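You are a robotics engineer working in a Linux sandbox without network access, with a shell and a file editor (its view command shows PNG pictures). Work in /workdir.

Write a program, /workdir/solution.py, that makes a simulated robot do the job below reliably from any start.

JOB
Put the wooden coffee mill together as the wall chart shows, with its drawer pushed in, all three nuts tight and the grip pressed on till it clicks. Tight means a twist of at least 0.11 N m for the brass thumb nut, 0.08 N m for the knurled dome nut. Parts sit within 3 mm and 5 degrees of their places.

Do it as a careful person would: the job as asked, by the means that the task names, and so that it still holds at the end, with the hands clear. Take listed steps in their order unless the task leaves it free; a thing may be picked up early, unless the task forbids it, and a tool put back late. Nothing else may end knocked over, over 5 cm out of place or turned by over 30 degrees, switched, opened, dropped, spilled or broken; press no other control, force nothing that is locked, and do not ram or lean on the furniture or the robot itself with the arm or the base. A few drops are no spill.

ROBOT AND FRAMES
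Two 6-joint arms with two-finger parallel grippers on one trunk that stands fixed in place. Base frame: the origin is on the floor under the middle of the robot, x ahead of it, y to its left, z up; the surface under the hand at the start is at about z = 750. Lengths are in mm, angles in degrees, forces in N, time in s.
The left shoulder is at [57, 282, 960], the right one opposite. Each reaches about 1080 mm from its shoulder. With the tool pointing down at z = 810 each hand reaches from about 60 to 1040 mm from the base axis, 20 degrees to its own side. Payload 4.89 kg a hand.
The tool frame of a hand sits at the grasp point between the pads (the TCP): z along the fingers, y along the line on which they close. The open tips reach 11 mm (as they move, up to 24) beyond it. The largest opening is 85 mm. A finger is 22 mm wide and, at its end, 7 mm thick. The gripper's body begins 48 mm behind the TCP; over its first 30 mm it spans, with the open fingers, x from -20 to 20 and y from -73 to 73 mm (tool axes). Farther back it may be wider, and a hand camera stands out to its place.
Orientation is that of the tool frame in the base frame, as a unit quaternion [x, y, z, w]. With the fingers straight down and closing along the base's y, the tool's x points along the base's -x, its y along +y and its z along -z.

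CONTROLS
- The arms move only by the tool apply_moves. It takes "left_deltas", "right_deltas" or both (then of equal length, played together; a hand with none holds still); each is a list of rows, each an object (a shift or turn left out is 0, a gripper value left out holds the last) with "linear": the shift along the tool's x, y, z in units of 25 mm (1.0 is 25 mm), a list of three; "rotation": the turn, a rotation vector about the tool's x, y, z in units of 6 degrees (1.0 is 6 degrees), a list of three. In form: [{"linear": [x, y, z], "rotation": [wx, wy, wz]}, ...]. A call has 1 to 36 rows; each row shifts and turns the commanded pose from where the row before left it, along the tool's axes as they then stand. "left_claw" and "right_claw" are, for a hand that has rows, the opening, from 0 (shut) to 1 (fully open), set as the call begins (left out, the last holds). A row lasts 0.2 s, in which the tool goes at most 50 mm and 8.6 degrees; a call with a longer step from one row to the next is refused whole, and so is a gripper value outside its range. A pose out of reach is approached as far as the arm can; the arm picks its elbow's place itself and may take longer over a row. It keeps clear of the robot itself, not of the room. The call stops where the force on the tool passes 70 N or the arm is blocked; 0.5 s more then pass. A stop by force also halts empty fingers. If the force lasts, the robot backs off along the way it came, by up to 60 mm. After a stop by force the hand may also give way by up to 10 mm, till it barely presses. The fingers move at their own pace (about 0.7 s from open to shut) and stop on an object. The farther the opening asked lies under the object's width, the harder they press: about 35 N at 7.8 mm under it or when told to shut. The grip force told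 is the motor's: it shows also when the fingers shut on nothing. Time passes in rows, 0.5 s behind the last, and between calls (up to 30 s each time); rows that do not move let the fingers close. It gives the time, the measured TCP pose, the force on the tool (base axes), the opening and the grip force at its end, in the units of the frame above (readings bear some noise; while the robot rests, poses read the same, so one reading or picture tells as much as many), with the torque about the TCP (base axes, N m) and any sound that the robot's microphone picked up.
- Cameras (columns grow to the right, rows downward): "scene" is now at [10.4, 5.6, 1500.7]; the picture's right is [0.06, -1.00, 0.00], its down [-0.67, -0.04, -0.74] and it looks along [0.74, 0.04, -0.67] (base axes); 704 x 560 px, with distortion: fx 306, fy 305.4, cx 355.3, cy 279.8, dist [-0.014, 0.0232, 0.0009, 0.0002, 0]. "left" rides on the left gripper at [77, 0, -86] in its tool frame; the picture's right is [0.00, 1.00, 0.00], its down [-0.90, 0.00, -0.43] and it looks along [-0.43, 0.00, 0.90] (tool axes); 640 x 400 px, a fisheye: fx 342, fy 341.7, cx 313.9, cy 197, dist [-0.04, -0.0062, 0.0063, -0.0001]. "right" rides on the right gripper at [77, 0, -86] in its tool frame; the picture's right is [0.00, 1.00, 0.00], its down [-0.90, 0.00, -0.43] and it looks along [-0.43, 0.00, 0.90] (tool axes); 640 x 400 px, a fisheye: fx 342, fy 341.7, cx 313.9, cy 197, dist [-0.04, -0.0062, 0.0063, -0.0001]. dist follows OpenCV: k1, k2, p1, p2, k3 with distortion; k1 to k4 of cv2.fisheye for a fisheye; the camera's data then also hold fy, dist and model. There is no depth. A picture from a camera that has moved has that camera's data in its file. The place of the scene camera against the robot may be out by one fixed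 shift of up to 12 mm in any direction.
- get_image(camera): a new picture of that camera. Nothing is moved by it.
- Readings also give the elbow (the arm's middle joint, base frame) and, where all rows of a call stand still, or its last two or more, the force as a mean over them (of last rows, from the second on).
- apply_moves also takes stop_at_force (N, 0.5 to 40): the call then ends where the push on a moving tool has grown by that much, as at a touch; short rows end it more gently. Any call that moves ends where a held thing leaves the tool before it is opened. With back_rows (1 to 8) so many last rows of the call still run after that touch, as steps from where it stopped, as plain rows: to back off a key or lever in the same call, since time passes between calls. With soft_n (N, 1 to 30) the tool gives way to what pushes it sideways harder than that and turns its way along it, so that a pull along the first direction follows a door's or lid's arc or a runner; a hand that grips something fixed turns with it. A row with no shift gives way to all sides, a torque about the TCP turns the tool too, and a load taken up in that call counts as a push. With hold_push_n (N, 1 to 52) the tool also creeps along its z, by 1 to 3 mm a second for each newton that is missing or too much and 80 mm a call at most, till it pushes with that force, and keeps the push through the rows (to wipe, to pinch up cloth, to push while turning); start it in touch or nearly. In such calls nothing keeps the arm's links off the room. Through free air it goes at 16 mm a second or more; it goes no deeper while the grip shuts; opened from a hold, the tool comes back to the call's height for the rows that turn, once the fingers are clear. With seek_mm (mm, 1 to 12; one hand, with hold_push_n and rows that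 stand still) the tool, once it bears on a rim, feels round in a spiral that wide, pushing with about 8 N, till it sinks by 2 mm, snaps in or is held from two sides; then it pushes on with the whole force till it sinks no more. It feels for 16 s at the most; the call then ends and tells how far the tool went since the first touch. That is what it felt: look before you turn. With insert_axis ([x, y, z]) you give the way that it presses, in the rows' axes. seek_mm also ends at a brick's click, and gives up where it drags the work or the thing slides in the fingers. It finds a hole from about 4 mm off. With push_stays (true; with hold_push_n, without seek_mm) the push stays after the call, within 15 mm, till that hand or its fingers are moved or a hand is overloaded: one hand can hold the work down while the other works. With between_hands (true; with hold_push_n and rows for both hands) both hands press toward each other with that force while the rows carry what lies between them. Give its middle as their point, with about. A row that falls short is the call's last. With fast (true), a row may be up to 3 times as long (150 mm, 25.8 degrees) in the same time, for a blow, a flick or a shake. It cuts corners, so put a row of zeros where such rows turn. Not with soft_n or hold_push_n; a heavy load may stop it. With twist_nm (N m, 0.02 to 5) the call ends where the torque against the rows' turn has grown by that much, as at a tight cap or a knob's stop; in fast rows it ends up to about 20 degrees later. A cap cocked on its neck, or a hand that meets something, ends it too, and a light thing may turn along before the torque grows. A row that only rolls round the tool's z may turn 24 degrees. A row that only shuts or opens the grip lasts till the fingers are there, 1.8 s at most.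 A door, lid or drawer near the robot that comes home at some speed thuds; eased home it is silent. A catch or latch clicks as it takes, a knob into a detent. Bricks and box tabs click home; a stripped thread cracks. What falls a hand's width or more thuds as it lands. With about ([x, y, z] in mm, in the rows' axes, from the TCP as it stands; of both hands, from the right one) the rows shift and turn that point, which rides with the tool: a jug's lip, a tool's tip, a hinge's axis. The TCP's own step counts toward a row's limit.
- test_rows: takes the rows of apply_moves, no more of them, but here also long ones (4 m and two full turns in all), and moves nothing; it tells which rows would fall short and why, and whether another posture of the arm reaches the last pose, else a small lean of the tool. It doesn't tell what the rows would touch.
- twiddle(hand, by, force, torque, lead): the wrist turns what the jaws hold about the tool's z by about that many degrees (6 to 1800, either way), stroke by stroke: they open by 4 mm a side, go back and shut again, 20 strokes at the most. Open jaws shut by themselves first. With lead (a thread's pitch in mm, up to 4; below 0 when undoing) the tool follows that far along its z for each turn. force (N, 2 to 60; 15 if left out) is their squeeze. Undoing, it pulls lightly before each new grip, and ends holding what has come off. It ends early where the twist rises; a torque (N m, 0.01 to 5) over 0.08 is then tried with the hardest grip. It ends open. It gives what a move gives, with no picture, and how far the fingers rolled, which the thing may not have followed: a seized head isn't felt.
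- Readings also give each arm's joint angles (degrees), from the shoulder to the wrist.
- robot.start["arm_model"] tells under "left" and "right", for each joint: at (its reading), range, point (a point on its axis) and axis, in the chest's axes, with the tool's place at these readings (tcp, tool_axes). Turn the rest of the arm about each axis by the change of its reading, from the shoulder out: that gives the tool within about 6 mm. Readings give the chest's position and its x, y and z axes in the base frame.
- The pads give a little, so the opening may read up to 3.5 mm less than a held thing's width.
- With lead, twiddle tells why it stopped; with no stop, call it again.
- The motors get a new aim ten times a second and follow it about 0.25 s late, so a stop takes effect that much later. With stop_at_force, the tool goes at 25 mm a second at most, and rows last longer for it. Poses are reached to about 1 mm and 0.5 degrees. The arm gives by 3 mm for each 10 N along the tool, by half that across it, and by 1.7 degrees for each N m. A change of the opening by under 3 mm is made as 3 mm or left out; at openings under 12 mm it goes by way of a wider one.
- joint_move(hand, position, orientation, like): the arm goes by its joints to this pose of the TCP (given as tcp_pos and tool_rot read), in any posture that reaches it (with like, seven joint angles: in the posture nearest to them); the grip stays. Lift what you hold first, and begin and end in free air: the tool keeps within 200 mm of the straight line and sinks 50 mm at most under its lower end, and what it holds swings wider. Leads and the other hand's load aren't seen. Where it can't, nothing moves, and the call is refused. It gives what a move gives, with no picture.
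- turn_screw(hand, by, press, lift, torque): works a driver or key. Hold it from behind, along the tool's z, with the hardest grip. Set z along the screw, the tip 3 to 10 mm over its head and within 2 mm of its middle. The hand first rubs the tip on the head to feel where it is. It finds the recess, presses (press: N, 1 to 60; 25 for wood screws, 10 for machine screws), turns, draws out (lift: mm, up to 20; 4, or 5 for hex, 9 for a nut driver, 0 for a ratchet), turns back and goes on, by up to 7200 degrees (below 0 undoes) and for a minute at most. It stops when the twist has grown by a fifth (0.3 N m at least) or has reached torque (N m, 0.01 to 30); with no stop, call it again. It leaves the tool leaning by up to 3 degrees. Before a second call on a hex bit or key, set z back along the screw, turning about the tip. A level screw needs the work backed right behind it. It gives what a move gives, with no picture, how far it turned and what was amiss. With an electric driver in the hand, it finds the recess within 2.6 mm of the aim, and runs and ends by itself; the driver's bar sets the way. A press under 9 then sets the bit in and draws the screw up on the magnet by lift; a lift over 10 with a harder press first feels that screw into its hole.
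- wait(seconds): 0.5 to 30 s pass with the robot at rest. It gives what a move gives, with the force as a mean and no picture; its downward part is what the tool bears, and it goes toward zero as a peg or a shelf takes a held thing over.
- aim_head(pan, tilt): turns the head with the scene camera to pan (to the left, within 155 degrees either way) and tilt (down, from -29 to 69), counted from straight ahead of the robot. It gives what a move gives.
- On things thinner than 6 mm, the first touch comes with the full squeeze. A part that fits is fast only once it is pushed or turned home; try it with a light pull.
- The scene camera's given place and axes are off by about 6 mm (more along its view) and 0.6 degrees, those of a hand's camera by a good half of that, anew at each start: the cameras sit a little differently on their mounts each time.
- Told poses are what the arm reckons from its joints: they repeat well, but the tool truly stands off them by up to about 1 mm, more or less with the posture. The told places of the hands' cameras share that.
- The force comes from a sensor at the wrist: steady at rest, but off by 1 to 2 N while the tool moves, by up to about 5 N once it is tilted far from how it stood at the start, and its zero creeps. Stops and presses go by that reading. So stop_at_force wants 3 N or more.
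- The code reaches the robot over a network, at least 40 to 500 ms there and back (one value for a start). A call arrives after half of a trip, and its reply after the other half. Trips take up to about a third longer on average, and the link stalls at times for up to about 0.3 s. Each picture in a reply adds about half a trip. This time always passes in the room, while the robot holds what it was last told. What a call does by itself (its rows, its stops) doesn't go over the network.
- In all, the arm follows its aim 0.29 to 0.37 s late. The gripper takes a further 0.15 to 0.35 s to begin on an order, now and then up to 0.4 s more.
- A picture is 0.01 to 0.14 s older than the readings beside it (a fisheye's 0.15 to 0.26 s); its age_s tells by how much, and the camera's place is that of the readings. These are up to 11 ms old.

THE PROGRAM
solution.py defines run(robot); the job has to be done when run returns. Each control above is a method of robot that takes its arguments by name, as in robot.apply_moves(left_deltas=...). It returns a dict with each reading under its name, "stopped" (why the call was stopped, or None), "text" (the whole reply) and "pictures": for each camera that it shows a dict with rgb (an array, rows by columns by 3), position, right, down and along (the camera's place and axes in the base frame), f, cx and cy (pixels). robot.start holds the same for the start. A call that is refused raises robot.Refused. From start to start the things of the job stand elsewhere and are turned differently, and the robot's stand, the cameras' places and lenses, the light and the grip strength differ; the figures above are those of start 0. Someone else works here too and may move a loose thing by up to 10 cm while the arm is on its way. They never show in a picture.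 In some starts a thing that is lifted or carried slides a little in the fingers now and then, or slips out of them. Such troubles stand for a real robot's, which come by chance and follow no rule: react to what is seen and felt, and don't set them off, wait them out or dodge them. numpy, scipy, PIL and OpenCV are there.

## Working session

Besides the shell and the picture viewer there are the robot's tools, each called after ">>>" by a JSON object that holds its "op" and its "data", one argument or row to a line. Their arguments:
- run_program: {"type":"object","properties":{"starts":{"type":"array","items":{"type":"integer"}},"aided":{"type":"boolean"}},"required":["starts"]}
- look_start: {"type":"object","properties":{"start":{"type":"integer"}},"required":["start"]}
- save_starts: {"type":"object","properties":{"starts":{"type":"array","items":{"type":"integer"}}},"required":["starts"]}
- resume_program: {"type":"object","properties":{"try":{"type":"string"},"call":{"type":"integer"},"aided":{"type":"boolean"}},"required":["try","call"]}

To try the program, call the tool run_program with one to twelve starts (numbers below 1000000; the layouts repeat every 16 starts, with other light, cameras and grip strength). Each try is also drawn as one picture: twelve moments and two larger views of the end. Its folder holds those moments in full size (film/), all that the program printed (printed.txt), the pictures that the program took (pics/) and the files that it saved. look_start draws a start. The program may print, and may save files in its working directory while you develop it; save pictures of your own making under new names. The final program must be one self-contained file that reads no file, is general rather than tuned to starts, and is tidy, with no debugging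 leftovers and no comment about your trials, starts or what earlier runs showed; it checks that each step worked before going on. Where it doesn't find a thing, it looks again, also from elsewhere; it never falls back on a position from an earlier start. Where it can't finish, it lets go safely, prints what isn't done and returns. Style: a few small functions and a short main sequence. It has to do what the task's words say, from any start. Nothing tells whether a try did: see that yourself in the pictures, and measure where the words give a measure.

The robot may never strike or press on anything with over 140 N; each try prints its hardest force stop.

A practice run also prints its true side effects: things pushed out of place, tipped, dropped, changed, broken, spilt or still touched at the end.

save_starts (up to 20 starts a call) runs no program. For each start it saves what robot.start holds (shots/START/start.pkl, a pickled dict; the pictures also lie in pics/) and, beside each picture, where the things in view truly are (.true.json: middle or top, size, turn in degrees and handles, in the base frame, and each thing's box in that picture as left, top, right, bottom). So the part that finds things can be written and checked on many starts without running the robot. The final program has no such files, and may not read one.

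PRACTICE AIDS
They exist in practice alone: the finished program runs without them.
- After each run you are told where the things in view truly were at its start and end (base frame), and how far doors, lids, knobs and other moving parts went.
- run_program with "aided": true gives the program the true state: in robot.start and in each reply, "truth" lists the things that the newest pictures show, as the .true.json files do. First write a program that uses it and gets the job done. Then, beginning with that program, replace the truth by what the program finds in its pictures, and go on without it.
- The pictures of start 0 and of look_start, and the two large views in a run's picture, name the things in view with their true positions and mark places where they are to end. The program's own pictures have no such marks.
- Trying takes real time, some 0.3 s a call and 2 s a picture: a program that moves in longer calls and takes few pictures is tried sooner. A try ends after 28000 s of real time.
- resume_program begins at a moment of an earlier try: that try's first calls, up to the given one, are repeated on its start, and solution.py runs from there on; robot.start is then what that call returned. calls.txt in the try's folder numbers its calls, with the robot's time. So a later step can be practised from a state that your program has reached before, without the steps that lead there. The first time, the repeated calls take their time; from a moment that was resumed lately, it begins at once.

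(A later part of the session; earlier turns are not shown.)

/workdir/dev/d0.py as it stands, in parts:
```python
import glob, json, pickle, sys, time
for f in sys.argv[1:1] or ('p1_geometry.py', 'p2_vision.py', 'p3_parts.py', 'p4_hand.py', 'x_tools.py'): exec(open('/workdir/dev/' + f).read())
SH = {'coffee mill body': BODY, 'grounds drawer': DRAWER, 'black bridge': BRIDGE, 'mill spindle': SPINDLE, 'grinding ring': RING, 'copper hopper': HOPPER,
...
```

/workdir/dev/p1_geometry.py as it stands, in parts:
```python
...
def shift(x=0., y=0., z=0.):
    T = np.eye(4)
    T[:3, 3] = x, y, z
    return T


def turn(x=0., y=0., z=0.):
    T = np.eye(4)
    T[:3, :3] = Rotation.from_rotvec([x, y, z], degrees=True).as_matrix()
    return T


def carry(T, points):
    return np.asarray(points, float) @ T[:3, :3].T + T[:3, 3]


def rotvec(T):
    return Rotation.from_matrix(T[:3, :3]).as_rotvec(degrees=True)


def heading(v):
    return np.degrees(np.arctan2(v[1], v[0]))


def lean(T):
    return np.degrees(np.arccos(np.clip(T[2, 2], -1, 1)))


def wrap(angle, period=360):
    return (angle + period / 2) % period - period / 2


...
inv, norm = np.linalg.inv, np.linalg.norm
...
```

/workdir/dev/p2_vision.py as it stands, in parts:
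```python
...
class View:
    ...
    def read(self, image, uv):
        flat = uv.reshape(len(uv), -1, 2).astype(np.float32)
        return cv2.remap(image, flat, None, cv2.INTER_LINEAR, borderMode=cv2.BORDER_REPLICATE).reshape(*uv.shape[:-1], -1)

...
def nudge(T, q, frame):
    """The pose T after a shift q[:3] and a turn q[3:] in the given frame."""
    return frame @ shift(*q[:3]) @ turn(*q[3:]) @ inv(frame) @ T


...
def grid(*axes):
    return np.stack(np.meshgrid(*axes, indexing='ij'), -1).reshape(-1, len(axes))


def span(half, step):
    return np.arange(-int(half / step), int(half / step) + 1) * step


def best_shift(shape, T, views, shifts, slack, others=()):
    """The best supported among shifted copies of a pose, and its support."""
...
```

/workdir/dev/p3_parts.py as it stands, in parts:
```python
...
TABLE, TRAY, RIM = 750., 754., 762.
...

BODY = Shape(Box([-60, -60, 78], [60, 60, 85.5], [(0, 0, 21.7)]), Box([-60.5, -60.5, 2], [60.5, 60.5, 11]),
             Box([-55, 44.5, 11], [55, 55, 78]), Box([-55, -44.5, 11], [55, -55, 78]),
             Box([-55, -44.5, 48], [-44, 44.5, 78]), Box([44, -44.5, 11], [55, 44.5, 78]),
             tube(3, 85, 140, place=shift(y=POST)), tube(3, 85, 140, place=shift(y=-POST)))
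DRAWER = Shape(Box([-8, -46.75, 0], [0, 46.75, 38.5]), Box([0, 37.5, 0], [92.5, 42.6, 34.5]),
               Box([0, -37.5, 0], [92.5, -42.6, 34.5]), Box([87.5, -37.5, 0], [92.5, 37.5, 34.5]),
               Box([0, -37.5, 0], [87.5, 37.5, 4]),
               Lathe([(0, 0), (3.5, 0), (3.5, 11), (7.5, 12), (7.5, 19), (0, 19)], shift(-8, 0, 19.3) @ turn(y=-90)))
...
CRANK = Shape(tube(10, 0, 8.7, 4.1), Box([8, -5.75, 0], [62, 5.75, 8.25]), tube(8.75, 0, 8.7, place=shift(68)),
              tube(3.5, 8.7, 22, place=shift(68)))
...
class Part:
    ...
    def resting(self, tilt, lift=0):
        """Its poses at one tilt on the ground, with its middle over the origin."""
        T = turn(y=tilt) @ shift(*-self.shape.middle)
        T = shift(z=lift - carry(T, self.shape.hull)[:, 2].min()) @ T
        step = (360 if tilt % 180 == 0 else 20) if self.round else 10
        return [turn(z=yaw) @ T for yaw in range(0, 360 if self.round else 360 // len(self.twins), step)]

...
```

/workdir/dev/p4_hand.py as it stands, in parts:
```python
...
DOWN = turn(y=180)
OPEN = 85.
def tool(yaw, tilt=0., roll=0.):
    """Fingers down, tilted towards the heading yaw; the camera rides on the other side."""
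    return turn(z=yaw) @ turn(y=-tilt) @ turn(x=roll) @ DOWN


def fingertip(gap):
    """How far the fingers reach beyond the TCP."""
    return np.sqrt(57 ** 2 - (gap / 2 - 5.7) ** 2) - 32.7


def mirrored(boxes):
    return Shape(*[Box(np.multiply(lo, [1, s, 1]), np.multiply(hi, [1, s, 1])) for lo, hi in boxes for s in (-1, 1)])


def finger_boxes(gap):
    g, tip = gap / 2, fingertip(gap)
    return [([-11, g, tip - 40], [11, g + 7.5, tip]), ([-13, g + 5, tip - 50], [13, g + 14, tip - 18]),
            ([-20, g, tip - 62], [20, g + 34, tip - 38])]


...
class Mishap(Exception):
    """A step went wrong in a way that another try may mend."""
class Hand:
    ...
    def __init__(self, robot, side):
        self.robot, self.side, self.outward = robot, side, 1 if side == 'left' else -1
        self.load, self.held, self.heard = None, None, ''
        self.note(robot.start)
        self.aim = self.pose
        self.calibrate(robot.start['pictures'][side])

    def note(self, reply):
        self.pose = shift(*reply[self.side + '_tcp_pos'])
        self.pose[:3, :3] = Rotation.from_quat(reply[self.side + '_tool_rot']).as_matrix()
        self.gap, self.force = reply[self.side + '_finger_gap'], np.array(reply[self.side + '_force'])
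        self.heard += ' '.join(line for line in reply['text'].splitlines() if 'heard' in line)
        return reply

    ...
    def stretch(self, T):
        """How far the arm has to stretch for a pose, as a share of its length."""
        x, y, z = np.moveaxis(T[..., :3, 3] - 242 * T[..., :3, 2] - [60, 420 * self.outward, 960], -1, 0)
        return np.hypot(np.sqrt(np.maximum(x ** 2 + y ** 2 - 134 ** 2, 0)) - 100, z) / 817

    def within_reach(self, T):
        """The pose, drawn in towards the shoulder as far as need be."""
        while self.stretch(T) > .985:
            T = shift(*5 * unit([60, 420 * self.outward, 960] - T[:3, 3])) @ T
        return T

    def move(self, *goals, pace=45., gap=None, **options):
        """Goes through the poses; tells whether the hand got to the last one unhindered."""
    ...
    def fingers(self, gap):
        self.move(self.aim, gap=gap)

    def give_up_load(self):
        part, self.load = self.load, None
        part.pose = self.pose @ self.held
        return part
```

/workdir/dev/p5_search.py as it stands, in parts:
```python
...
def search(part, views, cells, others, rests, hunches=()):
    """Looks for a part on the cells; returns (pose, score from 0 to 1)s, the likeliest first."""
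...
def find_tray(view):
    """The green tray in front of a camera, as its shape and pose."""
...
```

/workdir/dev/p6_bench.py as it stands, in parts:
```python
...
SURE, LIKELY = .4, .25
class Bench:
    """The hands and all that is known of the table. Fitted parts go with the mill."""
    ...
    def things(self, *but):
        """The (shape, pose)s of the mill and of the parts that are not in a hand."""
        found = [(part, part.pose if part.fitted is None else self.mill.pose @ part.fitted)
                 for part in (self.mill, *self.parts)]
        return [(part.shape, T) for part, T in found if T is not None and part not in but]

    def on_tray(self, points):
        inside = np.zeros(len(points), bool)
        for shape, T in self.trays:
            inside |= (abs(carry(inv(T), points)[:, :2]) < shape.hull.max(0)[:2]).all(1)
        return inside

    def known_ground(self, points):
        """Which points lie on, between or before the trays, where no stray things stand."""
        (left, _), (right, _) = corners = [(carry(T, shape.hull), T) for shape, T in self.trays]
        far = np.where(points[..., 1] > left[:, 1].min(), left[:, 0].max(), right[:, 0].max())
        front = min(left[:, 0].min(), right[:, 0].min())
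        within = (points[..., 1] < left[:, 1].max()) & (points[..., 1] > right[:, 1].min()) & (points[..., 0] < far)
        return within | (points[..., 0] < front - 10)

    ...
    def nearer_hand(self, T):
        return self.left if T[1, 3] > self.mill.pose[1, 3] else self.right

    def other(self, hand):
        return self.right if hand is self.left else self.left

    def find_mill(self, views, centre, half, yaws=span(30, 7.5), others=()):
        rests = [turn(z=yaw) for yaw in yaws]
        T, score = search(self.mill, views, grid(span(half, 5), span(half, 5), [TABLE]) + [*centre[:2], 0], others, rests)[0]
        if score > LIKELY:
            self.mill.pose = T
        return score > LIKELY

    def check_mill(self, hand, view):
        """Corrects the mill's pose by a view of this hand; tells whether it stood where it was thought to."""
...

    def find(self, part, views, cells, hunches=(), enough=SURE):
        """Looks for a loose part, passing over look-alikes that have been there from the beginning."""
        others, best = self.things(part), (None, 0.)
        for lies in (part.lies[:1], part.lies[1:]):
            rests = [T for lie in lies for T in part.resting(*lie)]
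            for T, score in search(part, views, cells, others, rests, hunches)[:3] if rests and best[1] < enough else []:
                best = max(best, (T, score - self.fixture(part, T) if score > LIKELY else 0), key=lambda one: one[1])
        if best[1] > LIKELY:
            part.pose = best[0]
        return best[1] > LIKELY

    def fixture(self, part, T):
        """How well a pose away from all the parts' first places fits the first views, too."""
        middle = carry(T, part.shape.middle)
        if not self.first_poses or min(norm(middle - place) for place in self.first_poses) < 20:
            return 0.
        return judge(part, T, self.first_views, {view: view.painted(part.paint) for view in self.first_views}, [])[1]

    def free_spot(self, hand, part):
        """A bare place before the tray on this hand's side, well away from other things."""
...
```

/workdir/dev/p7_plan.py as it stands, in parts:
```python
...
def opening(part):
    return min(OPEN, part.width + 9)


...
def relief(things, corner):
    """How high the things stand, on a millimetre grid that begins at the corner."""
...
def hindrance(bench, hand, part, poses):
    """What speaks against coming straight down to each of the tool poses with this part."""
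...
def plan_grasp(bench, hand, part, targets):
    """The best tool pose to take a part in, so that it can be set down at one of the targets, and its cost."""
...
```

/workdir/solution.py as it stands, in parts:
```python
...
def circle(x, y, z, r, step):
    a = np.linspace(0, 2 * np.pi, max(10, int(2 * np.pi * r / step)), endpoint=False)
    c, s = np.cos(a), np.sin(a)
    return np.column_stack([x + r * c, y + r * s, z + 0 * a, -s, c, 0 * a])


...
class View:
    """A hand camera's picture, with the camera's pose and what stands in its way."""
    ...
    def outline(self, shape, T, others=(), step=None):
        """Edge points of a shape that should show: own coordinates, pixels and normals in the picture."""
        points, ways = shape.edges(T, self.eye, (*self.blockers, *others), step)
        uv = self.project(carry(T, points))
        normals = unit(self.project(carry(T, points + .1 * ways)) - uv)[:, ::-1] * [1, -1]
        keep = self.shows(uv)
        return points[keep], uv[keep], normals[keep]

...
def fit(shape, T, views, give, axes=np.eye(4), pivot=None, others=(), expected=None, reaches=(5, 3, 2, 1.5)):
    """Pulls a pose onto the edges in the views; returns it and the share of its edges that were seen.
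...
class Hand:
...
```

```bash
cd /workdir/dev; python3 - <<'E'
import pickle
d=pickle.load(open('../shots/0/start.pkl','rb'))
print([ (j['at'],j['range']) for j in d['arm_model']['right']['joints']] if 'joints' in d['arm_model']['right'] else d['arm_model']['right'])
print([k for k in d if k not in ('pictures','arm_model','text')])
s=open('p6_bench.py').read()
s=s.replace('''    def find(self, part, views, cells, hunches=(), enough=SURE):
        """Looks for a loose part, passing over look-alikes that have been there from the beginning."""
        others, best = self.things(part), (None, 0.)
        for lies in (part.lies[:1], part.lies[1:]):
            rests = [T for lie in lies for T in part.resting(*lie)]
            for T, score in search(part, views, cells, others, rests, hunches)[:3] if rests and best[1] < enough else []:
                best = max(best, (T, score - self.fixture(part, T) if score > LIKELY else 0), key=lambda one: one[1])
        if best[1] > LIKELY:
            part.pose = best[0]
        return best[1] > LIKELY
''','''    def find(self, part, views, cells, need, lies=None, hunches=()):
        """Looks for a loose part, passing over look-alikes that have been there from the beginning."""
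        rests = [T for lie in lies or part.lies for T in part.resting(*lie)]
        found = search(part, views, cells, self.things(part), rests, hunches)[:3]
        T, score = max(((T, score - (score > need and self.fixture(part, T))) for T, score in found), key=lambda one: one[1])
        if score > need:
            part.pose = T
        return score > need
''')
open('p6_bench.py','w').write(s)
E
cat > p8_moves.py <<'E'

# ---------------------------------------------------------------- moving parts about


def travel(bench, hand, goal, gap=None, land=True):
    """Up, across above everything on the way and, with land, down to the goal."""
    route = np.linspace(hand.aim[:2, 3], goal[:2, 3], 20)
    clear = 12 + max([TABLE + 50] + [carry(T, shape.hull)[:, 2].max() for shape, T in bench.things()
                                     if norm(route - carry(T, shape.middle)[:2], axis=1).min() < shape.radius + 90])
    lowest = np.vstack([grid([-11, 11], [0], [24]), grid([-42, 100], [0], [-76])]
                       + ([carry(hand.held, hand.load.shape.hull)] if hand.load else []))
    up, over = (hand.within_reach(shift(z=max(0, clear - carry(T, lowest)[:, 2].min())) @ T) for T in (hand.aim, goal))
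    for leg, claw in [(up, None), (over, gap)] + [(goal, None)] * land:
        if (claw is not None or not np.allclose(leg, hand.aim, atol=.02)) and not hand.move(leg, pace=35, gap=claw):
            raise Mishap(f'the {hand.side} hand did not get to its place')


def park(bench, hand):
    """Takes a hand out of the way, to where its camera sees the mill."""
    goal = shift(*bench.mill.pose[:3, 3]) @ turn(z=-55 * hand.outward) @ shift(-260, 0, 230) @ tool(0, 38)
    if norm((goal - hand.aim)[:3, 3]) > 20:
        travel(bench, hand, goal, OPEN)


def take(bench, hand, part, targets):
    """Picks a part up so that it can be set down at one of the targets; tells whether there is a way to."""
    for looks in range(4):
        grasp, cost = plan_grasp(bench, hand, part, targets)
        if cost > TOO_HARD:
            return False
        top = carry(part.pose, part.shape.hull)[:, 2].max() - carry(grasp, [0, 0, fingertip(part.width)])[2]
        hover = shift(z=top + 28) @ grasp
        if looks == 3 or looks and norm((hover - hand.aim)[:3, 3]) < 15 and norm(rotvec(inv(hover) @ hand.aim)) < 32:
            break
        park(bench, bench.other(hand))
        travel(bench, hand, hover, opening(part))
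        cells = bench.cells(carry(part.pose, part.shape.middle), 8, 1.5)
        if not bench.find(part, [hand.look()], cells, LIKELY, hunches=[part.pose]):
            raise Mishap(f'the {part.name} is not where it was')
    hand.move(shift(z=top + 12) @ grasp, pace=15)
    if not hand.move(grasp, pace=4, stop_at_force=5) and hand.pose[2, 3] > grasp[2, 3] + 1.5:
        bench.bumps.append((mirrored(finger_boxes(hand.gap)[:1]), hand.pose))
        raise Mishap(f'the fingers met something beside the {part.name}')
    hand.fingers(0)
    if abs(hand.gap - part.width) > 3.5:
        raise Mishap(f'the fingers did not get the {part.name}')
    hand.load, hand.held, part.pose, bench.bumps = part, inv(hand.pose) @ part.pose, None, []
    hand.move(shift(z=20) @ hand.aim, pace=8)
    return True


def check_load(hand, view):
    """Corrects the load's pose in the hand by a view; tells whether it has stayed put."""
    shape, T = hand.load.shape, hand.pose @ hand.held
    near, score = fit(shape, T, [view], [1, .5, 1, .3, 2, .3], hand.pose)
    shifts, pads = grid(span(10, 1), [0], span(10, 1)) @ hand.pose[:3, :3].T, hand.pose @ shift(z=15)
    far = max((best_shift(shape, nudge(T, [0, 0, 0, 0, a, 0], pads), [view], shifts, 1) for a in span(24, 4)),
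              key=lambda one: one[1])[0]
    far, far_score = fit(shape, far, [view], [2, .5, 2, .3, 4, .3], hand.pose)
    slid = far_score > score + .08
    hand.held = inv(hand.pose) @ (far if slid else near)
    return not slid


def headroom(bench, part, T):
    """How far above the pose T a part has to be to clear all that is under it."""
    corner = T[:2, 3] - 350
    under = relief([(part.shape, T)], corner) > TABLE
    return relief(bench.things(part), corner)[under].max() - carry(T, part.shape.hull)[:, 2].min()


def handiest(bench, hand, targets):
    """The index of the target at which the load is best set down."""
    cost = hindrance(bench, hand, hand.load, targets @ inv(hand.held))
    if cost.min() > 4 * TOO_HARD:
        raise Mishap(f'the {hand.load.name} cannot be set down as it is held')
    return cost.argmin()


def line_up(bench, hand):
    """Brings the load just over its seat, looking at it and at the mill; returns the tool pose that seats it."""
    part = hand.load
    for _ in range(4):
        seats = part.seat @ part.twins
        seat = seats[handiest(bench, hand, bench.mill.pose @ seats)]
        travel(bench, hand, bench.mill.pose @ seat @ inv(hand.held), land=False)
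        for _ in range(2):
            view = hand.look()
            if not check_load(hand, view) & bench.check_mill(hand, view):
                break
            goal, rise = bench.mill.pose @ seat @ inv(hand.held), headroom(bench, part, bench.mill.pose @ seat)
            if hand.aim[2, 3] < goal[2, 3] + rise + 22:
                hand.move(shift(z=rise + 3) @ goal, pace=6)
                return goal
            hand.move(shift(z=rise + 10) @ goal, pace=15)
    raise Mishap(f'the {part.name} could not be lined up')


def lower(hand, goal, force=5):
    """Lowers the load to the goal, feeling for the way in where it catches; tells whether it got there."""
    for feel in (True, True, False):
        hand.move(shift(z=-3) @ goal, pace=4, stop_at_force=force)
        if hand.pose[2, 3] < goal[2, 3] + max(4, hand.load.proud + 2):
            return True
        if feel:
            hand.move(hand.aim, hold_push_n=12, seek_mm=3, insert_axis=(-hand.aim[2, :3]).tolist())
            goal = shift(z=goal[2, 3] - hand.aim[2, 3]) @ hand.aim
    return False


def release(hand, rise):
    hand.fingers(opening(hand.give_up_load()))
    if rise:
        hand.move(shift(z=rise) @ hand.aim, pace=15)


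def rests_aside(bench, hand, part, tilt):
    spot = bench.free_spot(hand, part)
    rests = part.resting(tilt)
    return spot @ (rests[0] @ part.twins if part.round and tilt == 0 else np.array(rests + [T @ turn(z=180) for T in rests] * part.round))


def put_aside(bench, hand, tilt):
    """Sets the load down on a free spot."""
    targets = rests_aside(bench, hand, hand.load, tilt)
    target = targets[handiest(bench, hand, targets)]
    travel(bench, hand, shift(z=15) @ target @ inv(hand.held))
    check_load(hand, hand.look())
    hand.move(shift(z=-4) @ target @ inv(hand.held), pace=3, stop_at_force=4)
    part = hand.load
    release(hand, 35)
    part.pose = target


def move_aside(bench, part, tilts):
    """Moves a part to a free spot, at the first of the tilts that can be had."""
    hand = bench.nearer_hand(part.pose)
    for tilt in tilts:
        if take(bench, hand, part, rests_aside(bench, hand, part, tilt)):
            return put_aside(bench, hand, tilt)
    raise Mishap(f'there is no way to take the {part.name}')


def fetch(bench, part, targets):
    """Takes a part for one of the targets, by way of a free spot if it lies badly; returns the hand."""
    for _ in range(3):
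        hand = bench.nearer_hand(part.pose)
        if take(bench, hand, part, targets):
            return hand
        move_aside(bench, part, (0, 90))
    raise Mishap(f'the {part.name} could not be turned the right way up')


def tour(bench, height):
    """Views of the trays and the table before them."""
    views = []
    for hand in bench.hands:
        park(bench, bench.other(hand))
        for x, y in ((-170, 110), (-50, 177)):
            travel(bench, hand, shift(x, y * hand.outward, height) @ bench.middle @ tool(0), OPEN)
            views.append(hand.look())
    return views


def look_for(bench, part):
    """Searches round the place where a part was last, and then the whole table."""
    views = []
    if part.pose is not None:
        last, hand = part.pose[:3, 3], bench.nearer_hand(part.pose)
        park(bench, bench.other(hand))
        for x in (-60, -150):
            travel(bench, hand, hand.within_reach(shift(last[0] + x, last[1], TABLE + 180) @ tool(0)), OPEN, land=False)
            views.append(hand.look())
            if bench.find(part, views, bench.cells(last, 130, 2.5), SURE):
                return
    if not bench.find(part, views + tour(bench, 220), bench.cells(bench.middle[:3, 3] - [80, 0, 0], 340, 2.5), LIKELY):
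        raise Mishap(f'the {part.name} is nowhere to be seen')
E
cat > p9_job.py <<'E'

# ---------------------------------------------------------------- the steps of the job


def survey(bench):
    """Finds the mill, the trays and the parts."""
    views = [hand.look() for hand in bench.hands]
    travel(bench, bench.left, shift(480, 330, 1050) @ tool(0))
    for x, y in ((600, 0), (500, -120), (680, 60)):
        travel(bench, bench.right, shift(x, y, 1050) @ tool(0))
        views.append(bench.right.look())
        if bench.find_mill(views, (770, 0), 300):
            break
    else:
        raise Mishap('the mill is nowhere to be seen')
    bench.middle = shift(*bench.mill.pose[:3, 3])
    views = bench.first_views = tour(bench, 175)
    bench.find_mill(views, bench.mill.pose[:3, 3], 40)
    bench.trays = [find_tray(views[1]), find_tray(views[3])]
    if None in bench.trays:
        raise Mishap('a tray is nowhere to be seen')
    cells = bench.cells(bench.middle[:3, 3] - [45, 0, 0], 290, 2.5)
    cells = cells[bench.known_ground(cells) & (cells[:, 0] > bench.middle[0, 3] - 240)]
    by_ease = sorted(bench.parts, key=lambda part: (part.paint is STEEL, -part.shape.radius if part.width > 25 else 0))
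    for need, lies in ((SURE, 1), (LIKELY, None)):
        for part in by_ease:
            if part.pose is None:
                bench.find(part, views, cells, need, part.lies[:lies])
    bench.first_poses = [carry(T, shape.middle) for shape, T in bench.things()]


def workplace(bench):
    """Where the mill is best worked on: drawn out from between the trays."""
    left, right = (carry(T, shape.hull) for shape, T in bench.trays)
    x = min(bench.mill.pose[0, 3], min(left[:, 0].min(), right[:, 0].min()) - 22)
    place = shift(x, (left[:, 1].min() + right[:, 1].max()) / 2, TABLE)
    while max(hand.stretch(place @ shift(z=250) @ DOWN) for hand in bench.hands) > .95:
        place = shift(-10) @ place
    return place


def clear_lane(bench, part):
    """Moves a part off the table before the mill."""
    x, y, z = carry(inv(workplace(bench)), carry(part.pose, part.shape.middle))
    if x > -250 and abs(y) < 125 and not bench.on_tray(part.pose[None, :3, 3])[0]:
        move_aside(bench, part, (round(lean(part.pose) / 90) * 90, 0))


def draw_mill_out(bench, mill):
    """Slides the mill to the workplace by its top plate, one finger in the hole."""
    place = workplace(bench)
    hand = min(bench.hands, key=lambda hand: hand.stretch(mill.pose @ shift(z=160) @ DOWN))
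    hold = shift(-39.5, 0, 73 + fingertip(41)) @ tool(-90 * hand.outward)
    park(bench, bench.other(hand))
    for _ in range(3):
        travel(bench, hand, mill.pose @ shift(z=70) @ hold, 56)
        if bench.check_mill(hand, hand.look()):
            if norm((mill.pose - place)[:3, 3]) < 20:
                return
            hand.move(mill.pose @ shift(z=20) @ hold, pace=20)
            if not hand.move(mill.pose @ hold, pace=4, stop_at_force=6):
                raise Mishap('the fingers met something on the mill')
            hand.fingers(0)
            if abs(hand.gap - 40) < 5:
                hand.move(place @ hold, pace=10)
                moved = hand.pose @ inv(hold)
                mill.pose = shift(*moved[:2, 3], TABLE) @ turn(z=heading(moved[:3, 0]))
            hand.fingers(56)
    raise Mishap('the mill could not be drawn out')


def slide_drawer_in(bench, drawer):
    """Carries the drawer half way into the mill and pushes it home with the fingertips."""
    mill, hand = bench.mill, bench.left
    before, halfway = shift(-165, 0, 12.5), shift(-96, 0, 12.5)

    def look():
        park(bench, bench.other(hand))
        travel(bench, hand, mill.pose @ shift(-140, 0, 130) @ tool(0, 20), land=True)
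        view = hand.look()
        bench.check_mill(hand, view)
        return view

    def depth():
        view, home = look(), mill.pose @ drawer.seat
        T, _ = best_shift(DRAWER, home, [view], np.outer(np.arange(-120, 2), home[:3, 0]), 1, [(BODY, mill.pose)])
        T, score = fit(DRAWER, T, [view], [3, 1, 1, 0, 2, 2], others=[(BODY, mill.pose)])
        if score < LIKELY:
            raise Mishap('the drawer is not in the mill')
        drawer.fitted = inv(mill.pose) @ T
        return (drawer.fitted - drawer.seat)[0, 3]

    if drawer.fitted is None:
        look()
        hand = fetch(bench, drawer, [mill.pose @ shift(-10) @ halfway])
        travel(bench, hand, mill.pose @ before @ inv(hand.held))
        check_load(hand, hand.look())
        hand.move(mill.pose @ before @ inv(hand.held), pace=5)
        hand.move(mill.pose @ halfway @ inv(hand.held), pace=4, stop_at_force=4)
        if (inv(mill.pose) @ hand.pose @ hand.held)[0, 3] < -110:
            hand.move(mill.pose @ before @ inv(hand.held), pace=8)
            raise Mishap('the drawer caught on the mill')
        release(hand, 0)
        hand.move(shift(-25, 0, 50) @ hand.aim, pace=15)
    for _ in range(3):
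        out = -depth()
        if out < 1.8:
            return
        push = mill.pose @ shift(-90.5, 0, 27) @ tool(0, 30) @ shift(z=-fingertip(0))
        back = shift(*-(out + 12) * mill.pose[:3, 0])
        hand.move(shift(z=50) @ back @ push, gap=0)
        hand.move(back @ push, pace=12)
        hand.move(shift(*4 * mill.pose[:3, 0]) @ push, pace=3, stop_at_force=4)
        hand.move(shift(-15, 0, 30) @ hand.aim, pace=15, gap=OPEN)
    raise Mishap('the drawer does not go home')


def set_on(bench, part, force=5):
    """Fetches a part and sets it on its seat; returns the hand, open round it."""
    hand = fetch(bench, part, bench.mill.pose @ part.seat @ part.twins)
    for _ in range(3):
        goal = line_up(bench, hand)
        above = hand.aim
        if lower(hand, goal, force):
            release(hand, 0)
            part.fitted = shift(z=part.proud) @ part.seat
            return hand
        hand.move(shift(z=above[2, 3] + 8 - hand.aim[2, 3]) @ hand.aim, pace=8)
    raise Mishap(f'the {part.name} does not go on')


def check_seated(bench, hand, part):
    """Lifts the hand off a part, and makes sure by a look that the part is down on its seat."""
    seat = bench.mill.pose @ part.seat
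    hand.move(shift(z=headroom(bench, part, seat) + part.shape.hull[:, 2].max() + 12) @ hand.aim, pace=15)
    view, part.fitted = hand.look(), part.seat
    bench.check_mill(hand, view)
    seat, others = bench.mill.pose @ part.seat, bench.things(part)
    T, _ = best_shift(part.shape, seat, [view], np.outer(np.arange(30), Z), 1, others)
    T, score = fit(part.shape, T, [view], [1, 1, 2, 3, 3, 0 if part.round else 5], others=others)
    if score < .15 or carry(inv(seat) @ T, [0, 0, 0])[2] > 4:
        part.pose, part.fitted = T, None
        raise Mishap(f'the {part.name} is not on its seat')


def stack(bench, part):
    check_seated(bench, set_on(bench, part), part)


def over_nut(bench, nut, height, yaw):
    """The tool pose with the fingertips that high above a nut's seat."""
    return shift(*carry(bench.mill.pose @ nut.seat, [0, 0, height + fingertip(nut.width)])) @ tool(yaw)


def tighten(bench, hand, nut, pitch, torque):
    """Turns a nut down its thread until the twist reaches the torque."""
    park(bench, bench.other(hand)) if bench.other(hand).gap > 80 else None
    travel(bench, hand, over_nut(bench, nut, 36, 0), nut.width + 10)
    bench.check_mill(hand, hand.look())
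    hand.move(over_nut(bench, nut, 30, 0), pace=8)
    hand.move(over_nut(bench, nut, 10.5, 0), pace=4, stop_at_force=5)
    for _ in range(6):
        if 'torque asked' in hand.twiddle(by=1800, lead=pitch, torque=torque):
            return
        hand.move(over_nut(bench, nut, max(6.5, hand.pose[2, 3] - over_nut(bench, nut, 0, 0)[2, 3]), 0), pace=20)
    raise Mishap(f'the {nut.name} does not get tight')


def screw_thumb_nut_on(bench, nut):
    hand = set_on(bench, nut) if nut.fitted is None else bench.left
    tighten(bench, hand, nut, 1., .15)
    check_seated(bench, hand, nut)


def screw_dome_nut_on(bench, nut):
    """The left hand stops the spindle from turning: it pinches the setting wheel towards the left thumb nut."""
    left, right = bench.hands
    if nut.fitted is None:
        hand = set_on(bench, nut)
        hand.move(shift(z=40) @ hand.aim, pace=15)
    pinch = shift(8, 22.3, 146) @ tool(0, 80) @ shift(z=-fingertip(74))
    travel(bench, right, over_nut(bench, nut, 50, 60), nut.width + 10)
    bench.check_mill(right, right.look())
    travel(bench, left, bench.mill.pose @ shift(-130) @ pinch, OPEN)
    left.move(bench.mill.pose @ shift(-35) @ pinch, pace=20)
    try:
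        left.move(bench.mill.pose @ pinch, pace=5, stop_at_force=5)
        left.fingers(0)
        if abs(left.gap - 72) > 5:
            raise Mishap('the setting wheel could not be held')
        tighten(bench, right, nut, 1.25, .14)
    finally:
        left.fingers(OPEN)
        left.move(bench.mill.pose @ shift(-130) @ pinch, pace=15)
    check_seated(bench, right, nut)


def point_crank(bench, crank):
    """Turns the spindle by the dome nut until the crank points to the right, as on the chart."""
    hand, nut, grip = bench.right, *bench.parts[-2:]
    park(bench, bench.left)
    for _ in range(5):
        travel(bench, hand, bench.mill.pose @ shift(10, -40, 250) @ tool(90), OPEN)
        view, crank.fitted, crank.pose = hand.look(), None, None
        bench.check_mill(hand, view)
        hub, others = bench.mill.pose @ shift(z=crank.seat[2, 3]), bench.things()
        T = max((best_shift(CRANK, hub @ turn(z=a), [view], np.zeros((1, 3)), 2, others) for a in range(-180, 180, 2)),
                key=lambda one: one[1])[0]
        T, _ = fit(CRANK, T, [view], [.5, .5, 1, 2, 2, 4], pivot=np.zeros(3), others=others)
        crank.fitted = inv(bench.mill.pose) @ T
        grip.seat, off = crank.fitted @ shift(68, 0, 8.7), wrap(-90 - heading(crank.fitted[:3, 0]))
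        if abs(off) < 2.5:
            return
        hand.move(over_nut(bench, nut, 26, 20 - off / 2), gap=nut.width + 10)
        hand.move(over_nut(bench, nut, 4, 20 - off / 2), pace=5, stop_at_force=5)
        hand.fingers(0)
        hand.move(over_nut(bench, nut, 4, 20 + off / 2), pace=4)
        hand.fingers(nut.width + 10)
    raise Mishap('the crank does not point to the right')


def press_grip_on(bench, grip):
    """Sets the grip on the crank's pin and presses on its top, harder and harder, till it snaps in."""
    hand = bench.right
    if grip.fitted is None:
        bench.left.heard = bench.right.heard = ''
        hand = set_on(bench, grip, 12)
    top = shift(*carry(bench.mill.pose @ grip.seat, [0, 0, 33 + fingertip(0)])) @ tool(-45 * hand.outward)
    travel(bench, hand, shift(z=22) @ top, 0)
    hand.move(shift(z=-4) @ top, pace=3, stop_at_force=5)
    for push in (15, 22, 30, 40, 52):
        if 'snap' not in hand.heard:
            hand.move(*[hand.aim] * 10, hold_push_n=push)
    hand.move(shift(z=20) @ top, pace=10)
    hand.fingers(OPEN)
    if 'snap' not in hand.heard:
        raise Mishap('the grip does not click')
    grip.fitted = grip.seat


def free_hands(bench):
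    """Sets down what a hand still holds, and lifts the hands off the work."""
    for hand in bench.hands:
        if hand.load:
            put_aside(bench, hand, round(lean(hand.pose @ hand.held) / 90) * 90)
        elif hand.gap < 60:
            hand.fingers(hand.gap + 9)


def persist(bench, step, part):
    """Does a step, trying again after a mishap."""
    for tries in range(6):
        try:
            if tries:
                free_hands(bench)
            if part is not bench.mill and part.fitted is None and (tries or part.pose is None):
                look_for(bench, part)
            return step(bench, part)
        except Mishap as mishap:
            print('Mishap:', mishap)
    raise Mishap(f'giving up on the {part.name}')


def run(robot):
    bench = Bench(robot)
    drawer, spindle, ring, hopper, bridge, left_nut, right_nut, spacer, wheel, crank, dome_nut, grip = bench.parts
    steps = [*[(clear_lane, part) for part in bench.parts], (draw_mill_out, bench.mill), (slide_drawer_in, drawer),
             (stack, spindle), (stack, ring), (stack, hopper), (stack, bridge),
             (screw_thumb_nut_on, left_nut), (screw_thumb_nut_on, right_nut), (stack, spacer), (stack, wheel), (stack, crank),
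             (screw_dome_nut_on, dome_nut), (point_crank, crank), (press_grip_on, grip), (slide_drawer_in, drawer)]
    try:
        survey(bench)
        for step, part in steps:
            persist(bench, step, part)
        print('The coffee mill is put together.')
    except (Mishap, robot.Refused) as trouble:
        print('Not done:', trouble)
        free_hands(bench)
    for hand in bench.hands:
        park(bench, hand)
E
python3 - <<'E'
s=open('p4_hand.py').read()
s=s.replace('''    def give_up_load(self):''','''    def twiddle(self, **options):
        """Turns what is between the fingers, then rolls the open hand back to where it began; returns the report."""
        before = self.reply[self.side + '_joint angles'][-1]
        reply = self.note(self.robot.twiddle(hand=self.side, **options))
        back = before - reply[self.side + '_joint angles'][-1]
        rows = [{'rotation': [0, 0, back / 6 / (abs(back) // 20 + 1)]}] * int(abs(back) // 20 + 1)
        self.reply = self.note(self.robot.apply_moves(**{self.side + '_deltas': rows}))
        self.aim = self.pose
        return reply['text']

    def give_up_load(self):''')
open('p4_hand.py','w').write(s)
E
```

```text
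{'at': [9.42, 6.02, 0.0, 92.18, 98.21, 90.0, 9.45], 'range': [[-170.0, 170.0], [-95.0, 112.0], [0.0, 0.0], [2.0, 164.0], [-66.0, 273.0], [-170.0, 170.0], [-175.0, 175.0]], 'point': [[60.0, -420.0, 0.0], [37.4, -283.9, 0.0], [37.4, -283.9, 0.0], [102.8, -405.8, 422.7], [485.6, -342.3, 366.8], [464.8, -217.0, 366.8], [563.5, -200.7, 266.8]], 'axis': [[0.0, 0.0, 1.0], [-0.1636, 0.9865, 0.0], [0.0, 0.0, 0.0], [-0.1636, 0.9865, 0.0], [0.1636, -0.9865, 0.0], [-0.9865, -0.1636, -0.0003], [0.0003, 0.0, -1.0]], 'slides': [False, False, False, False, False, False, False], 'tcp': [563.5, -200.7, 124.7], 'tool_axes': [[-1.0, 0.0005, -0.0003], [0.0005, 1.0, 0.0], [0.0003, 0.0, -1.0]]}
['stopped', 't', 'left_tcp_pos', 'left_tool_rot', 'left_force', 'left_ft_torque', 'left_finger_gap', 'left_gripper_force', 'left_joint angles', 'left_elbow', 'right_tcp_pos', 'right_tool_rot', 'right_force', 'right_ft_torque', 'right_finger_gap', 'right_gripper_force', 'right_joint angles', 'right_elbow', 'chest position', 'chest axes', 'head pan, tilt']
```

```bash
cd /workdir/dev; cat > build.sh <<'E'
#!/bin/bash
cd /workdir/dev
if [ "$1" = final ]; then cat p[1-9]*.py > ../solution.py; else cat p[1-9]*.py x_tools.py x_debug.py $1 > ../solution.py; fi
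python3 -m py_compile ../solution.py && wc -l ../solution.py
E
chmod +x build.sh
cat > x_tools.py <<'E'

# ---- development only
import pickle, os, time
np.set_printoptions(precision=1, suppress=True, linewidth=170)
class Spy:
    def __init__(s, robot, base=0):
        s.robot, s.start, s.n, s.last, s.t, s.truth = robot, robot.start, base, robot.start, 0, []
        s.Refused = robot.Refused
    def __getattr__(s, name):
        def call(**k):
            r = getattr(s.robot, name)(**k); s.n += 1; s.last = r; s.t = r.get('t', s.t)
            if name == 'get_image': s.truth = r.get('truth', []); s.pic = s.n
            elif extra(r['text']):
                side = k.get('hand') or ('left' if 'left_deltas' in k else 'right')
                log('   ', name, {a: b for a, b in k.items() if 'deltas' not in a and a != 'insert_axis'}, np.array(r[side + '_tcp_pos']), 'F', np.array(r[side + '_force']), '|', extra(r['text']))
            return r
        return call
def extra(text):
    return ' / '.join(l for l in text.split('\n') if l.strip() and not l.startswith(('left_', 'right_', 'chest', 'head pan', 't:', 'left joints', 'right joints'))).replace('the force on the tool changed by as much as was asked; the commanded pose now lies on the row\'s line, as far along as the tool got', 'touch').replace('; the commanded pose is now the measured one', '')[:400]
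SPY = [None]
LOG = []
def log(*a):
    LOG.append(('#%d t%.0f ' % (SPY[0].n, SPY[0].t) if SPY[0] else '') + ' '.join(map(str, a)))
    with open('log.txt', 'a') as f: f.write(LOG[-1] + '\n')
def P(T): return 'None' if T is None else '%s%s' % (T[:3, 3].round(1), rotvec(T).round(1))
def H(T): return '%s y%.0f t%.0f' % (T[:3, 3].round(), wrap(heading(T[:3, 1]) - 90), np.degrees(np.arctan2(-T[2, 0], -T[2, 2])))
def overlay(v, items, name, scale=2):
    im = cv2.resize((255 * np.clip(v.colour[..., ::-1] * .8, 0, 1) ** .65).astype(np.uint8), None, fx=scale, fy=scale, interpolation=cv2.INTER_CUBIC)
    for k, (s, T) in enumerate(items):
        for q in v.outline(s, T, [(a, b) for a, b in items if b is not T])[1]:
            cv2.circle(im, tuple(((q + .5) * scale - .5).round().astype(int)), 1, [(255, 0, 255), (255, 255, 0), (0, 255, 0)][min(k, 2)], -1)
    cv2.imwrite(name + '.jpg', im)
TRUE = {'body': 'coffee mill body', 'drawer': 'grounds drawer', 'bridge': 'black bridge', 'spindle': 'mill spindle', 'grinding ring': 'grinding ring', 'hopper': 'copper hopper',
        'spacer': 'white spacer', 'setting wheel': 'setting wheel', 'crank': 'mill crank', 'left thumb nut': 'brass thumb nut', 'right thumb nut': 'brass thumb nut', 'dome nut': 'knurled dome nut', 'grip': 'wooden crank grip'}
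E
cat > mock.py <<'E'
import glob, json, sys, time, types
for f in sorted(glob.glob('/workdir/dev/p[1-9]*.py')) + ['/workdir/dev/x_tools.py']: exec(compile(open(f).read(), f, 'exec'))
def true_things(s):
    T = {}
    for c in ('scene', 'left', 'right'):
        for t in json.load(open(f'/workdir/shots/{s % 16}/pics/000_{c}.true.json'))['things']: T[(t['name'], tuple(t['centre']))] = t
    return list(T.values())
def true_pose(t, s):
    n, c = t['name'], t['centre']
    if n == 'wooden crank grip' and t['tilt'] > 20: return shift(*c) @ turn(z=t['yaw']) @ turn(y=t['tilt']) @ shift(z=-16.5)
    return shift(c[0], c[1], t['foot_top_z'][0]) @ turn(z=t['yaw'] + (90 if n in ('coffee mill body', 'grounds drawer') else 0)) @ shift(-s.middle[0], -s.middle[1], 0)
def survey_views(s):
    d = pickle.load(open(glob.glob('/workdir/runs/01[78]_start%d/survey.pkl' % (s % 16 + 16))[0], 'rb'))
    return [View(q['picture'], q['pose'] @ q['mount'], q['white'], [(mirrored(finger_boxes(q['gap'])), q['pose'])]) for q in d]
class Robot:
    Refused = KeyError
    def __init__(s, n):
        s.start = pickle.load(open(f'/workdir/shots/{n % 16}/start.pkl', 'rb')); s.r = dict(s.start); s.r['text'] = ''; s.t = 0
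    def apply_moves(s, **k):
        side = 'left' if 'left_deltas' in k else 'right'; h = getattr(B, side); T = h.aim
        for row in k[side + '_deltas']:
            T = T @ shift(*np.array(row.get('linear', [0, 0, 0])) * 25) @ turn(*np.array(row['rotation']) * 6); s.t += .2
            if h.stretch(T) > 1: print('      !! stretch', h.stretch(T), H(T))
        s.t += .8
        s.r[side + '_tcp_pos'], s.r[side + '_tool_rot'] = T[:3, 3], Rotation.from_matrix(T[:3, :3]).as_quat()
        if side + '_claw' in k: s.r[side + '_finger_gap'] = k[side + '_claw'] * 85 or s.width
        s.r['text'] = 'heard: snap' if 'hold_push_n' in k else ''
        return s.r
    def twiddle(s, **k): s.r['text'] = 'torque asked'; return s.r
def wrapf(name, before=None, after=None):
    f = globals()[name]
    def g(*a, **k):
        before and before(*a, **k); r = f(*a, **k); after and after(r, *a, **k); return r
    globals()[name] = g
Hand.look = lambda s: None
Bench.check_mill = lambda *a: True
Bench.find = lambda *a, **k: True
check_load = lambda *a: True
best_shift = lambda shape, T, *a: (T, 1 - abs(heading(T[:3, 0]) + 90) / 1000)
fit = lambda shape, T, *a, **k: (B.mill.pose @ B.parts[0].seat if shape is DRAWER else T, 1)
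def survey(bench):
    global B; B = bench; V = survey_views(S); TT = true_things(S); bench.first_views = V[2:]; bench.trays = [find_tray(V[3]), find_tray(V[5])]
    for p in [bench.mill] + bench.parts:
        t = [t for t in TT if t['name'] == TRUE[p.name]][0]; TT.remove(t); p.pose = true_pose(t, p.shape)
    bench.middle = shift(*bench.mill.pose[:3, 3]); print('START', S, 'mill', bench.mill.pose[:2, 3], '->', workplace(bench)[:2, 3])
seen = set()
def planned(r, bench, hand, part, targets):
    R.width = part.width; key = (part.name, tuple(part.pose[:2, 3].round()))
    if key not in seen and (r[1] > 9 or VERBOSE):
        print('   %-16s' % part.name, hand.side, 'cost %.1f' % r[1], r[0] is not None and H(r[0]), 'tips', r[0] is not None and carry(inv(part.pose) @ r[0], [0, 0, fingertip(part.width)]), 'rel', (part.pose - bench.middle)[:2, 3].round())
    seen.add(key)
wrapf('plan_grasp', after=planned)
wrapf('lower', before=lambda hand, goal, force: VERBOSE and print('        put', H(goal)))
wrapf('put_aside', after=lambda r, bench, hand, tilt: print('   aside', tilt, H(hand.aim), (hand.aim - bench.middle)[:2, 3].round()))
wrapf('draw_mill_out', before=lambda *a: setattr(R, 'width', 40))
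wrapf('screw_dome_nut_on'); _f = Hand.fingers
def fingers(s, gap):
    if gap == 0 and abs(s.aim[2, 2]) < .3: R.width = 71
    _f(s, gap)
Hand.fingers = fingers
VERBOSE = len(sys.argv) == 2
for S in map(int, sys.argv[1:]):
    R = Robot(S); t0 = time.time(); seen.clear(); run(R); print('   sim %.0f cpu %.0f' % (R.t, time.time() - t0))
E
cd /tmp && python3 /workdir/dev/mock.py 3
```

```text
START 3 mill [790.  70.] -> [681.   69.6]
   grip             right cost 6.5 [671.  31. 777.] y68 t44 tips [ 3.1 -0.  25.2] rel [-122.  -47.]
   aside 90 [ 597. -171.  808.] y40 t45 [-193. -241.]
   drawer           left cost 3.4 [807. 241. 798.] y0 t15 tips [ 26.8 -40.   20.7] rel [ -4. 211.]
   spindle          right cost 1.4 [ 827. -165.  836.] y45 t0 tips [-0.   0.  58.1] rel [  37. -235.]
        put [681.  70. 886.] y45 t0
   grinding ring    right cost 15.2 [ 893. -167.  789.] y45 t25 tips [ 0.1 -0.1 16.9] rel [ 109. -231.]
        put [679.  61. 859.] y75 t25
   hopper           right cost 4.0 [885. -64. 796.] y15 t15 tips [-0.2  0.8 29.2] rel [  97. -133.]
        put [679.  68. 878.] y45 t15
   bridge           left cost 6.4 [794. 187. 787.] y0 t0 tips [0. 0. 2.] rel [  4. 117.]
        put [681.  70. 900.] y-90 t0
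   left thumb nut   left cost 7.2 [724. 309. 788.] y-90 t0 tips [ 0.  -0.   9.9] rel [-66. 239.]
        put [681. 119. 916.] y-45 t0
Mishap: the left thumb nut does not get tight
Mishap: the left thumb nut does not get tight
Mishap: the left thumb nut does not get tight
Mishap: the left thumb nut does not get tight
Mishap: the left thumb nut does not get tight
Mishap: the left thumb nut does not get tight
Not done: giving up on the left thumb nut
   sim 317 cpu 7
```

```bash
cd /workdir/dev; sed -i "s/        return s.r$/        return dict(s.r)/; s/def twiddle(s, \*\*k): s.r\['text'\] = 'torque asked'; return s.r/def twiddle(s, **k): return dict(s.r, text='torque asked')/" mock.py
sed -i 's/Box(\[-60, -60, 78\], \[60, 60, 85.5\]/Box([-60, -60, 78], [60, 60, 85.7]/' p3_parts.py
cd /tmp && python3 /workdir/dev/mock.py 3 | tail -22; python3 /workdir/dev/mock.py 0 1 2 4 5 6 7 8 9 10 11 12 13 14 15 | grep -v "grinding ring"
```

```text
   grinding ring    right cost 17.0 [ 893. -167.  789.] y45 t25 tips [ 0.1 -0.1 16.9] rel [ 109. -231.]
        put [679.  61. 859.] y75 t25
   hopper           right cost 4.0 [885. -64. 796.] y15 t15 tips [-0.2  0.8 29.2] rel [  97. -133.]
        put [679.  68. 878.] y45 t15
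   bridge           left cost 6.4 [794. 187. 787.] y0 t0 tips [0. 0. 2.] rel [  4. 117.]
        put [681.  70. 900.] y-90 t0
   left thumb nut   left cost 7.2 [724. 309. 788.] y-90 t0 tips [ 0.  -0.   9.9] rel [-66. 239.]
        put [681. 119. 916.] y-45 t0
   right thumb nut  left cost 3.5 [731. 233. 781.] y0 t0 tips [ 0.  -0.   2.7] rel [-59. 163.]
        put [681.  21. 909.] y-50 t0
   spacer           right cost 6.5 [771. -99. 781.] y45 t0 tips [-0.   0.   2.8] rel [ -19. -169.]
        put [681.  70. 911.] y45 t0
   setting wheel    right cost 4.1 [765. -45. 780.] y90 t0 tips [-0.   0.   2.4] rel [ -25. -115.]
        put [681.  70. 922.] y45 t0
   crank            right cost 5.7 [814. -64. 780.] y-90 t0 tips [24.   0.   2.1] rel [  24. -110.]
        put [704.  63. 931.] y-15 t0
   dome nut         right cost 3.8 [ 765. -159.  781.] y75 t0 tips [-0.  0.  3.] rel [ -25. -229.]
        put [681.  70. 941.] y45 t0
   grip             right cost 9.6 [ 611. -160.  783.] y40 t-30 tips [ 0.8 -0.  14.7] rel [-200. -247.]
        put [667. -12. 940.] y45 t60
The coffee mill is put together.
   sim 399 cpu 11
START 0 mill [790. 120.] -> [681.9 120.2]
   grip             right cost 16.8 [ 726. -129.  790.] y118 t31 tips [-2.3 -0.  16.5] rel [ -78. -223.]
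The coffee mill is put together.
   sim 377 cpu 11
START 1 mill [840. -30.] -> [731.4 -30.6]
   aside 0 [649. 210. 808.] y-43 t-0 [-191.  240.]
   aside 90 [ 649. -270.  815.] y40 t0 [-191. -240.]
   spacer           right cost 11.1 [ 774. -266.  780.] y0 t0 tips [1.3 5.8 1.6] rel [ -72. -236.]
The coffee mill is put together.
   sim 420 cpu 12
START 2 mill [790.  70.] -> [682.4  69.8]
   spacer           right cost 9.6 [ 766. -170.  780.] y0 t0 tips [-0.  -0.   1.6] rel [ -24. -240.]
   dome nut         right cost 10.6 [718. -52. 787.] y45 t0 tips [-0.  0.  9.] rel [ -72. -122.]
The coffee mill is put together.
   sim 370 cpu 11
START 4 mill [790. -30.] -> [682.6 -29.6]
The coffee mill is put together.
   sim 370 cpu 13
START 5 mill [790. -30.] -> [679.8 -30.7]
The coffee mill is put together.
   sim 373 cpu 12
START 6 mill [790. -80.] -> [681.4 -75.2]
   aside 0 [ 601. -312.  808.] y43 t-0 [-189. -232.]
   grip             right cost inf [ 724. -259.  790.] y116 t-1 tips [ 0.8 -0.  22. ] rel [ -56. -199.]
   aside 90 [ 609. -305.  815.] y40 t0 [-181. -225.]
   grip             right cost 9.8 [ 619. -296.  776.] y40 t-45 tips [ 4.  -0.  18.1] rel [-198. -239.]
The coffee mill is put together.
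   sim 415 cpu 13
START 7 mill [787. -30.] -> [681.8 -29.8]
   setting wheel    right cost 19.9 [ 722. -158.  780.] y0 t45 tips [ 3.9 -0.6  8.9] rel [ -52. -128.]
   grip             right cost 14.7 [ 749. -227.  783.] y119 t46 tips [ 0.6 -0.  21.5] rel [ -57. -164.]
The coffee mill is put together.
   sim 377 cpu 11
START 8 mill [854.  16.] -> [731.   19.6]
   aside 0 [649. 261. 808.] y-46 t0 [-205.  245.]
   grip             right cost inf [ 775. -186.  790.] y108 t-1 tips [ 0.8  0.  22.1] rel [ -72. -224.]
   aside 90 [ 658. -214.  815.] y40 t0 [-196. -230.]
The coffee mill is put together.
   sim 414 cpu 12
START 9 mill [740. 120.] -> [621.6 119.1]
   aside 90 [ 551. -120.  815.] y40 t0 [-189. -240.]
The coffee mill is put together.
   sim 398 cpu 12
START 10 mill [740. 120.] -> [631.  120.3]
   grip             right cost inf [626. -96. 786.] y82 t-1 tips [ 0.8  0.  16.1] rel [-116. -232.]
   aside 90 [ 549. -120.  815.] y40 t45 [-191. -240.]
The coffee mill is put together.
   sim 393 cpu 12
START 11 mill [690.  20.] -> [575.5  16.4]
   aside 90 [ 498. -221.  815.] y40 t0 [-192. -241.]
   spacer           right cost 10.5 [ 630. -221.  780.] y90 t0 tips [-0.   0.   1.6] rel [ -60. -241.]
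The coffee mill is put together.
   sim 395 cpu 13
START 12 mill [845.  75.] -> [730.4  68.9]
   aside 90 [ 650. -171.  815.] y40 t0 [-195. -246.]
   spacer           right cost 18.3 [ 767. -185.  787.] y45 t-0 tips [ 0.  -0.   8.8] rel [ -78. -260.]
The coffee mill is put together.
   sim 396 cpu 11
START 13 mill [790.  70.] -> [680.8  70. ]
   spacer           right cost 16.6 [715. -39. 787.] y90 t0 tips [-0.  -0.   8.8] rel [ -75. -109.]
   grip             right cost 9.1 [ 750. -122.  781.] y-29 t-46 tips [ 2.3 -0.  19.8] rel [ -72. -174.]
The coffee mill is put together.
   sim 376 cpu 12
START 14 mill [790. -37.] -> [682.  -30.9]
The coffee mill is put together.
   sim 376 cpu 15
START 15 mill [842. -72.] -> [721.5 -81. ]
   grip             right cost 14.0 [ 795. -314.  782.] y41 t-46 tips [ 1.4 -0.  20.6] rel [ -75. -267.]
The coffee mill is put together.
   sim 376 cpu 13
```

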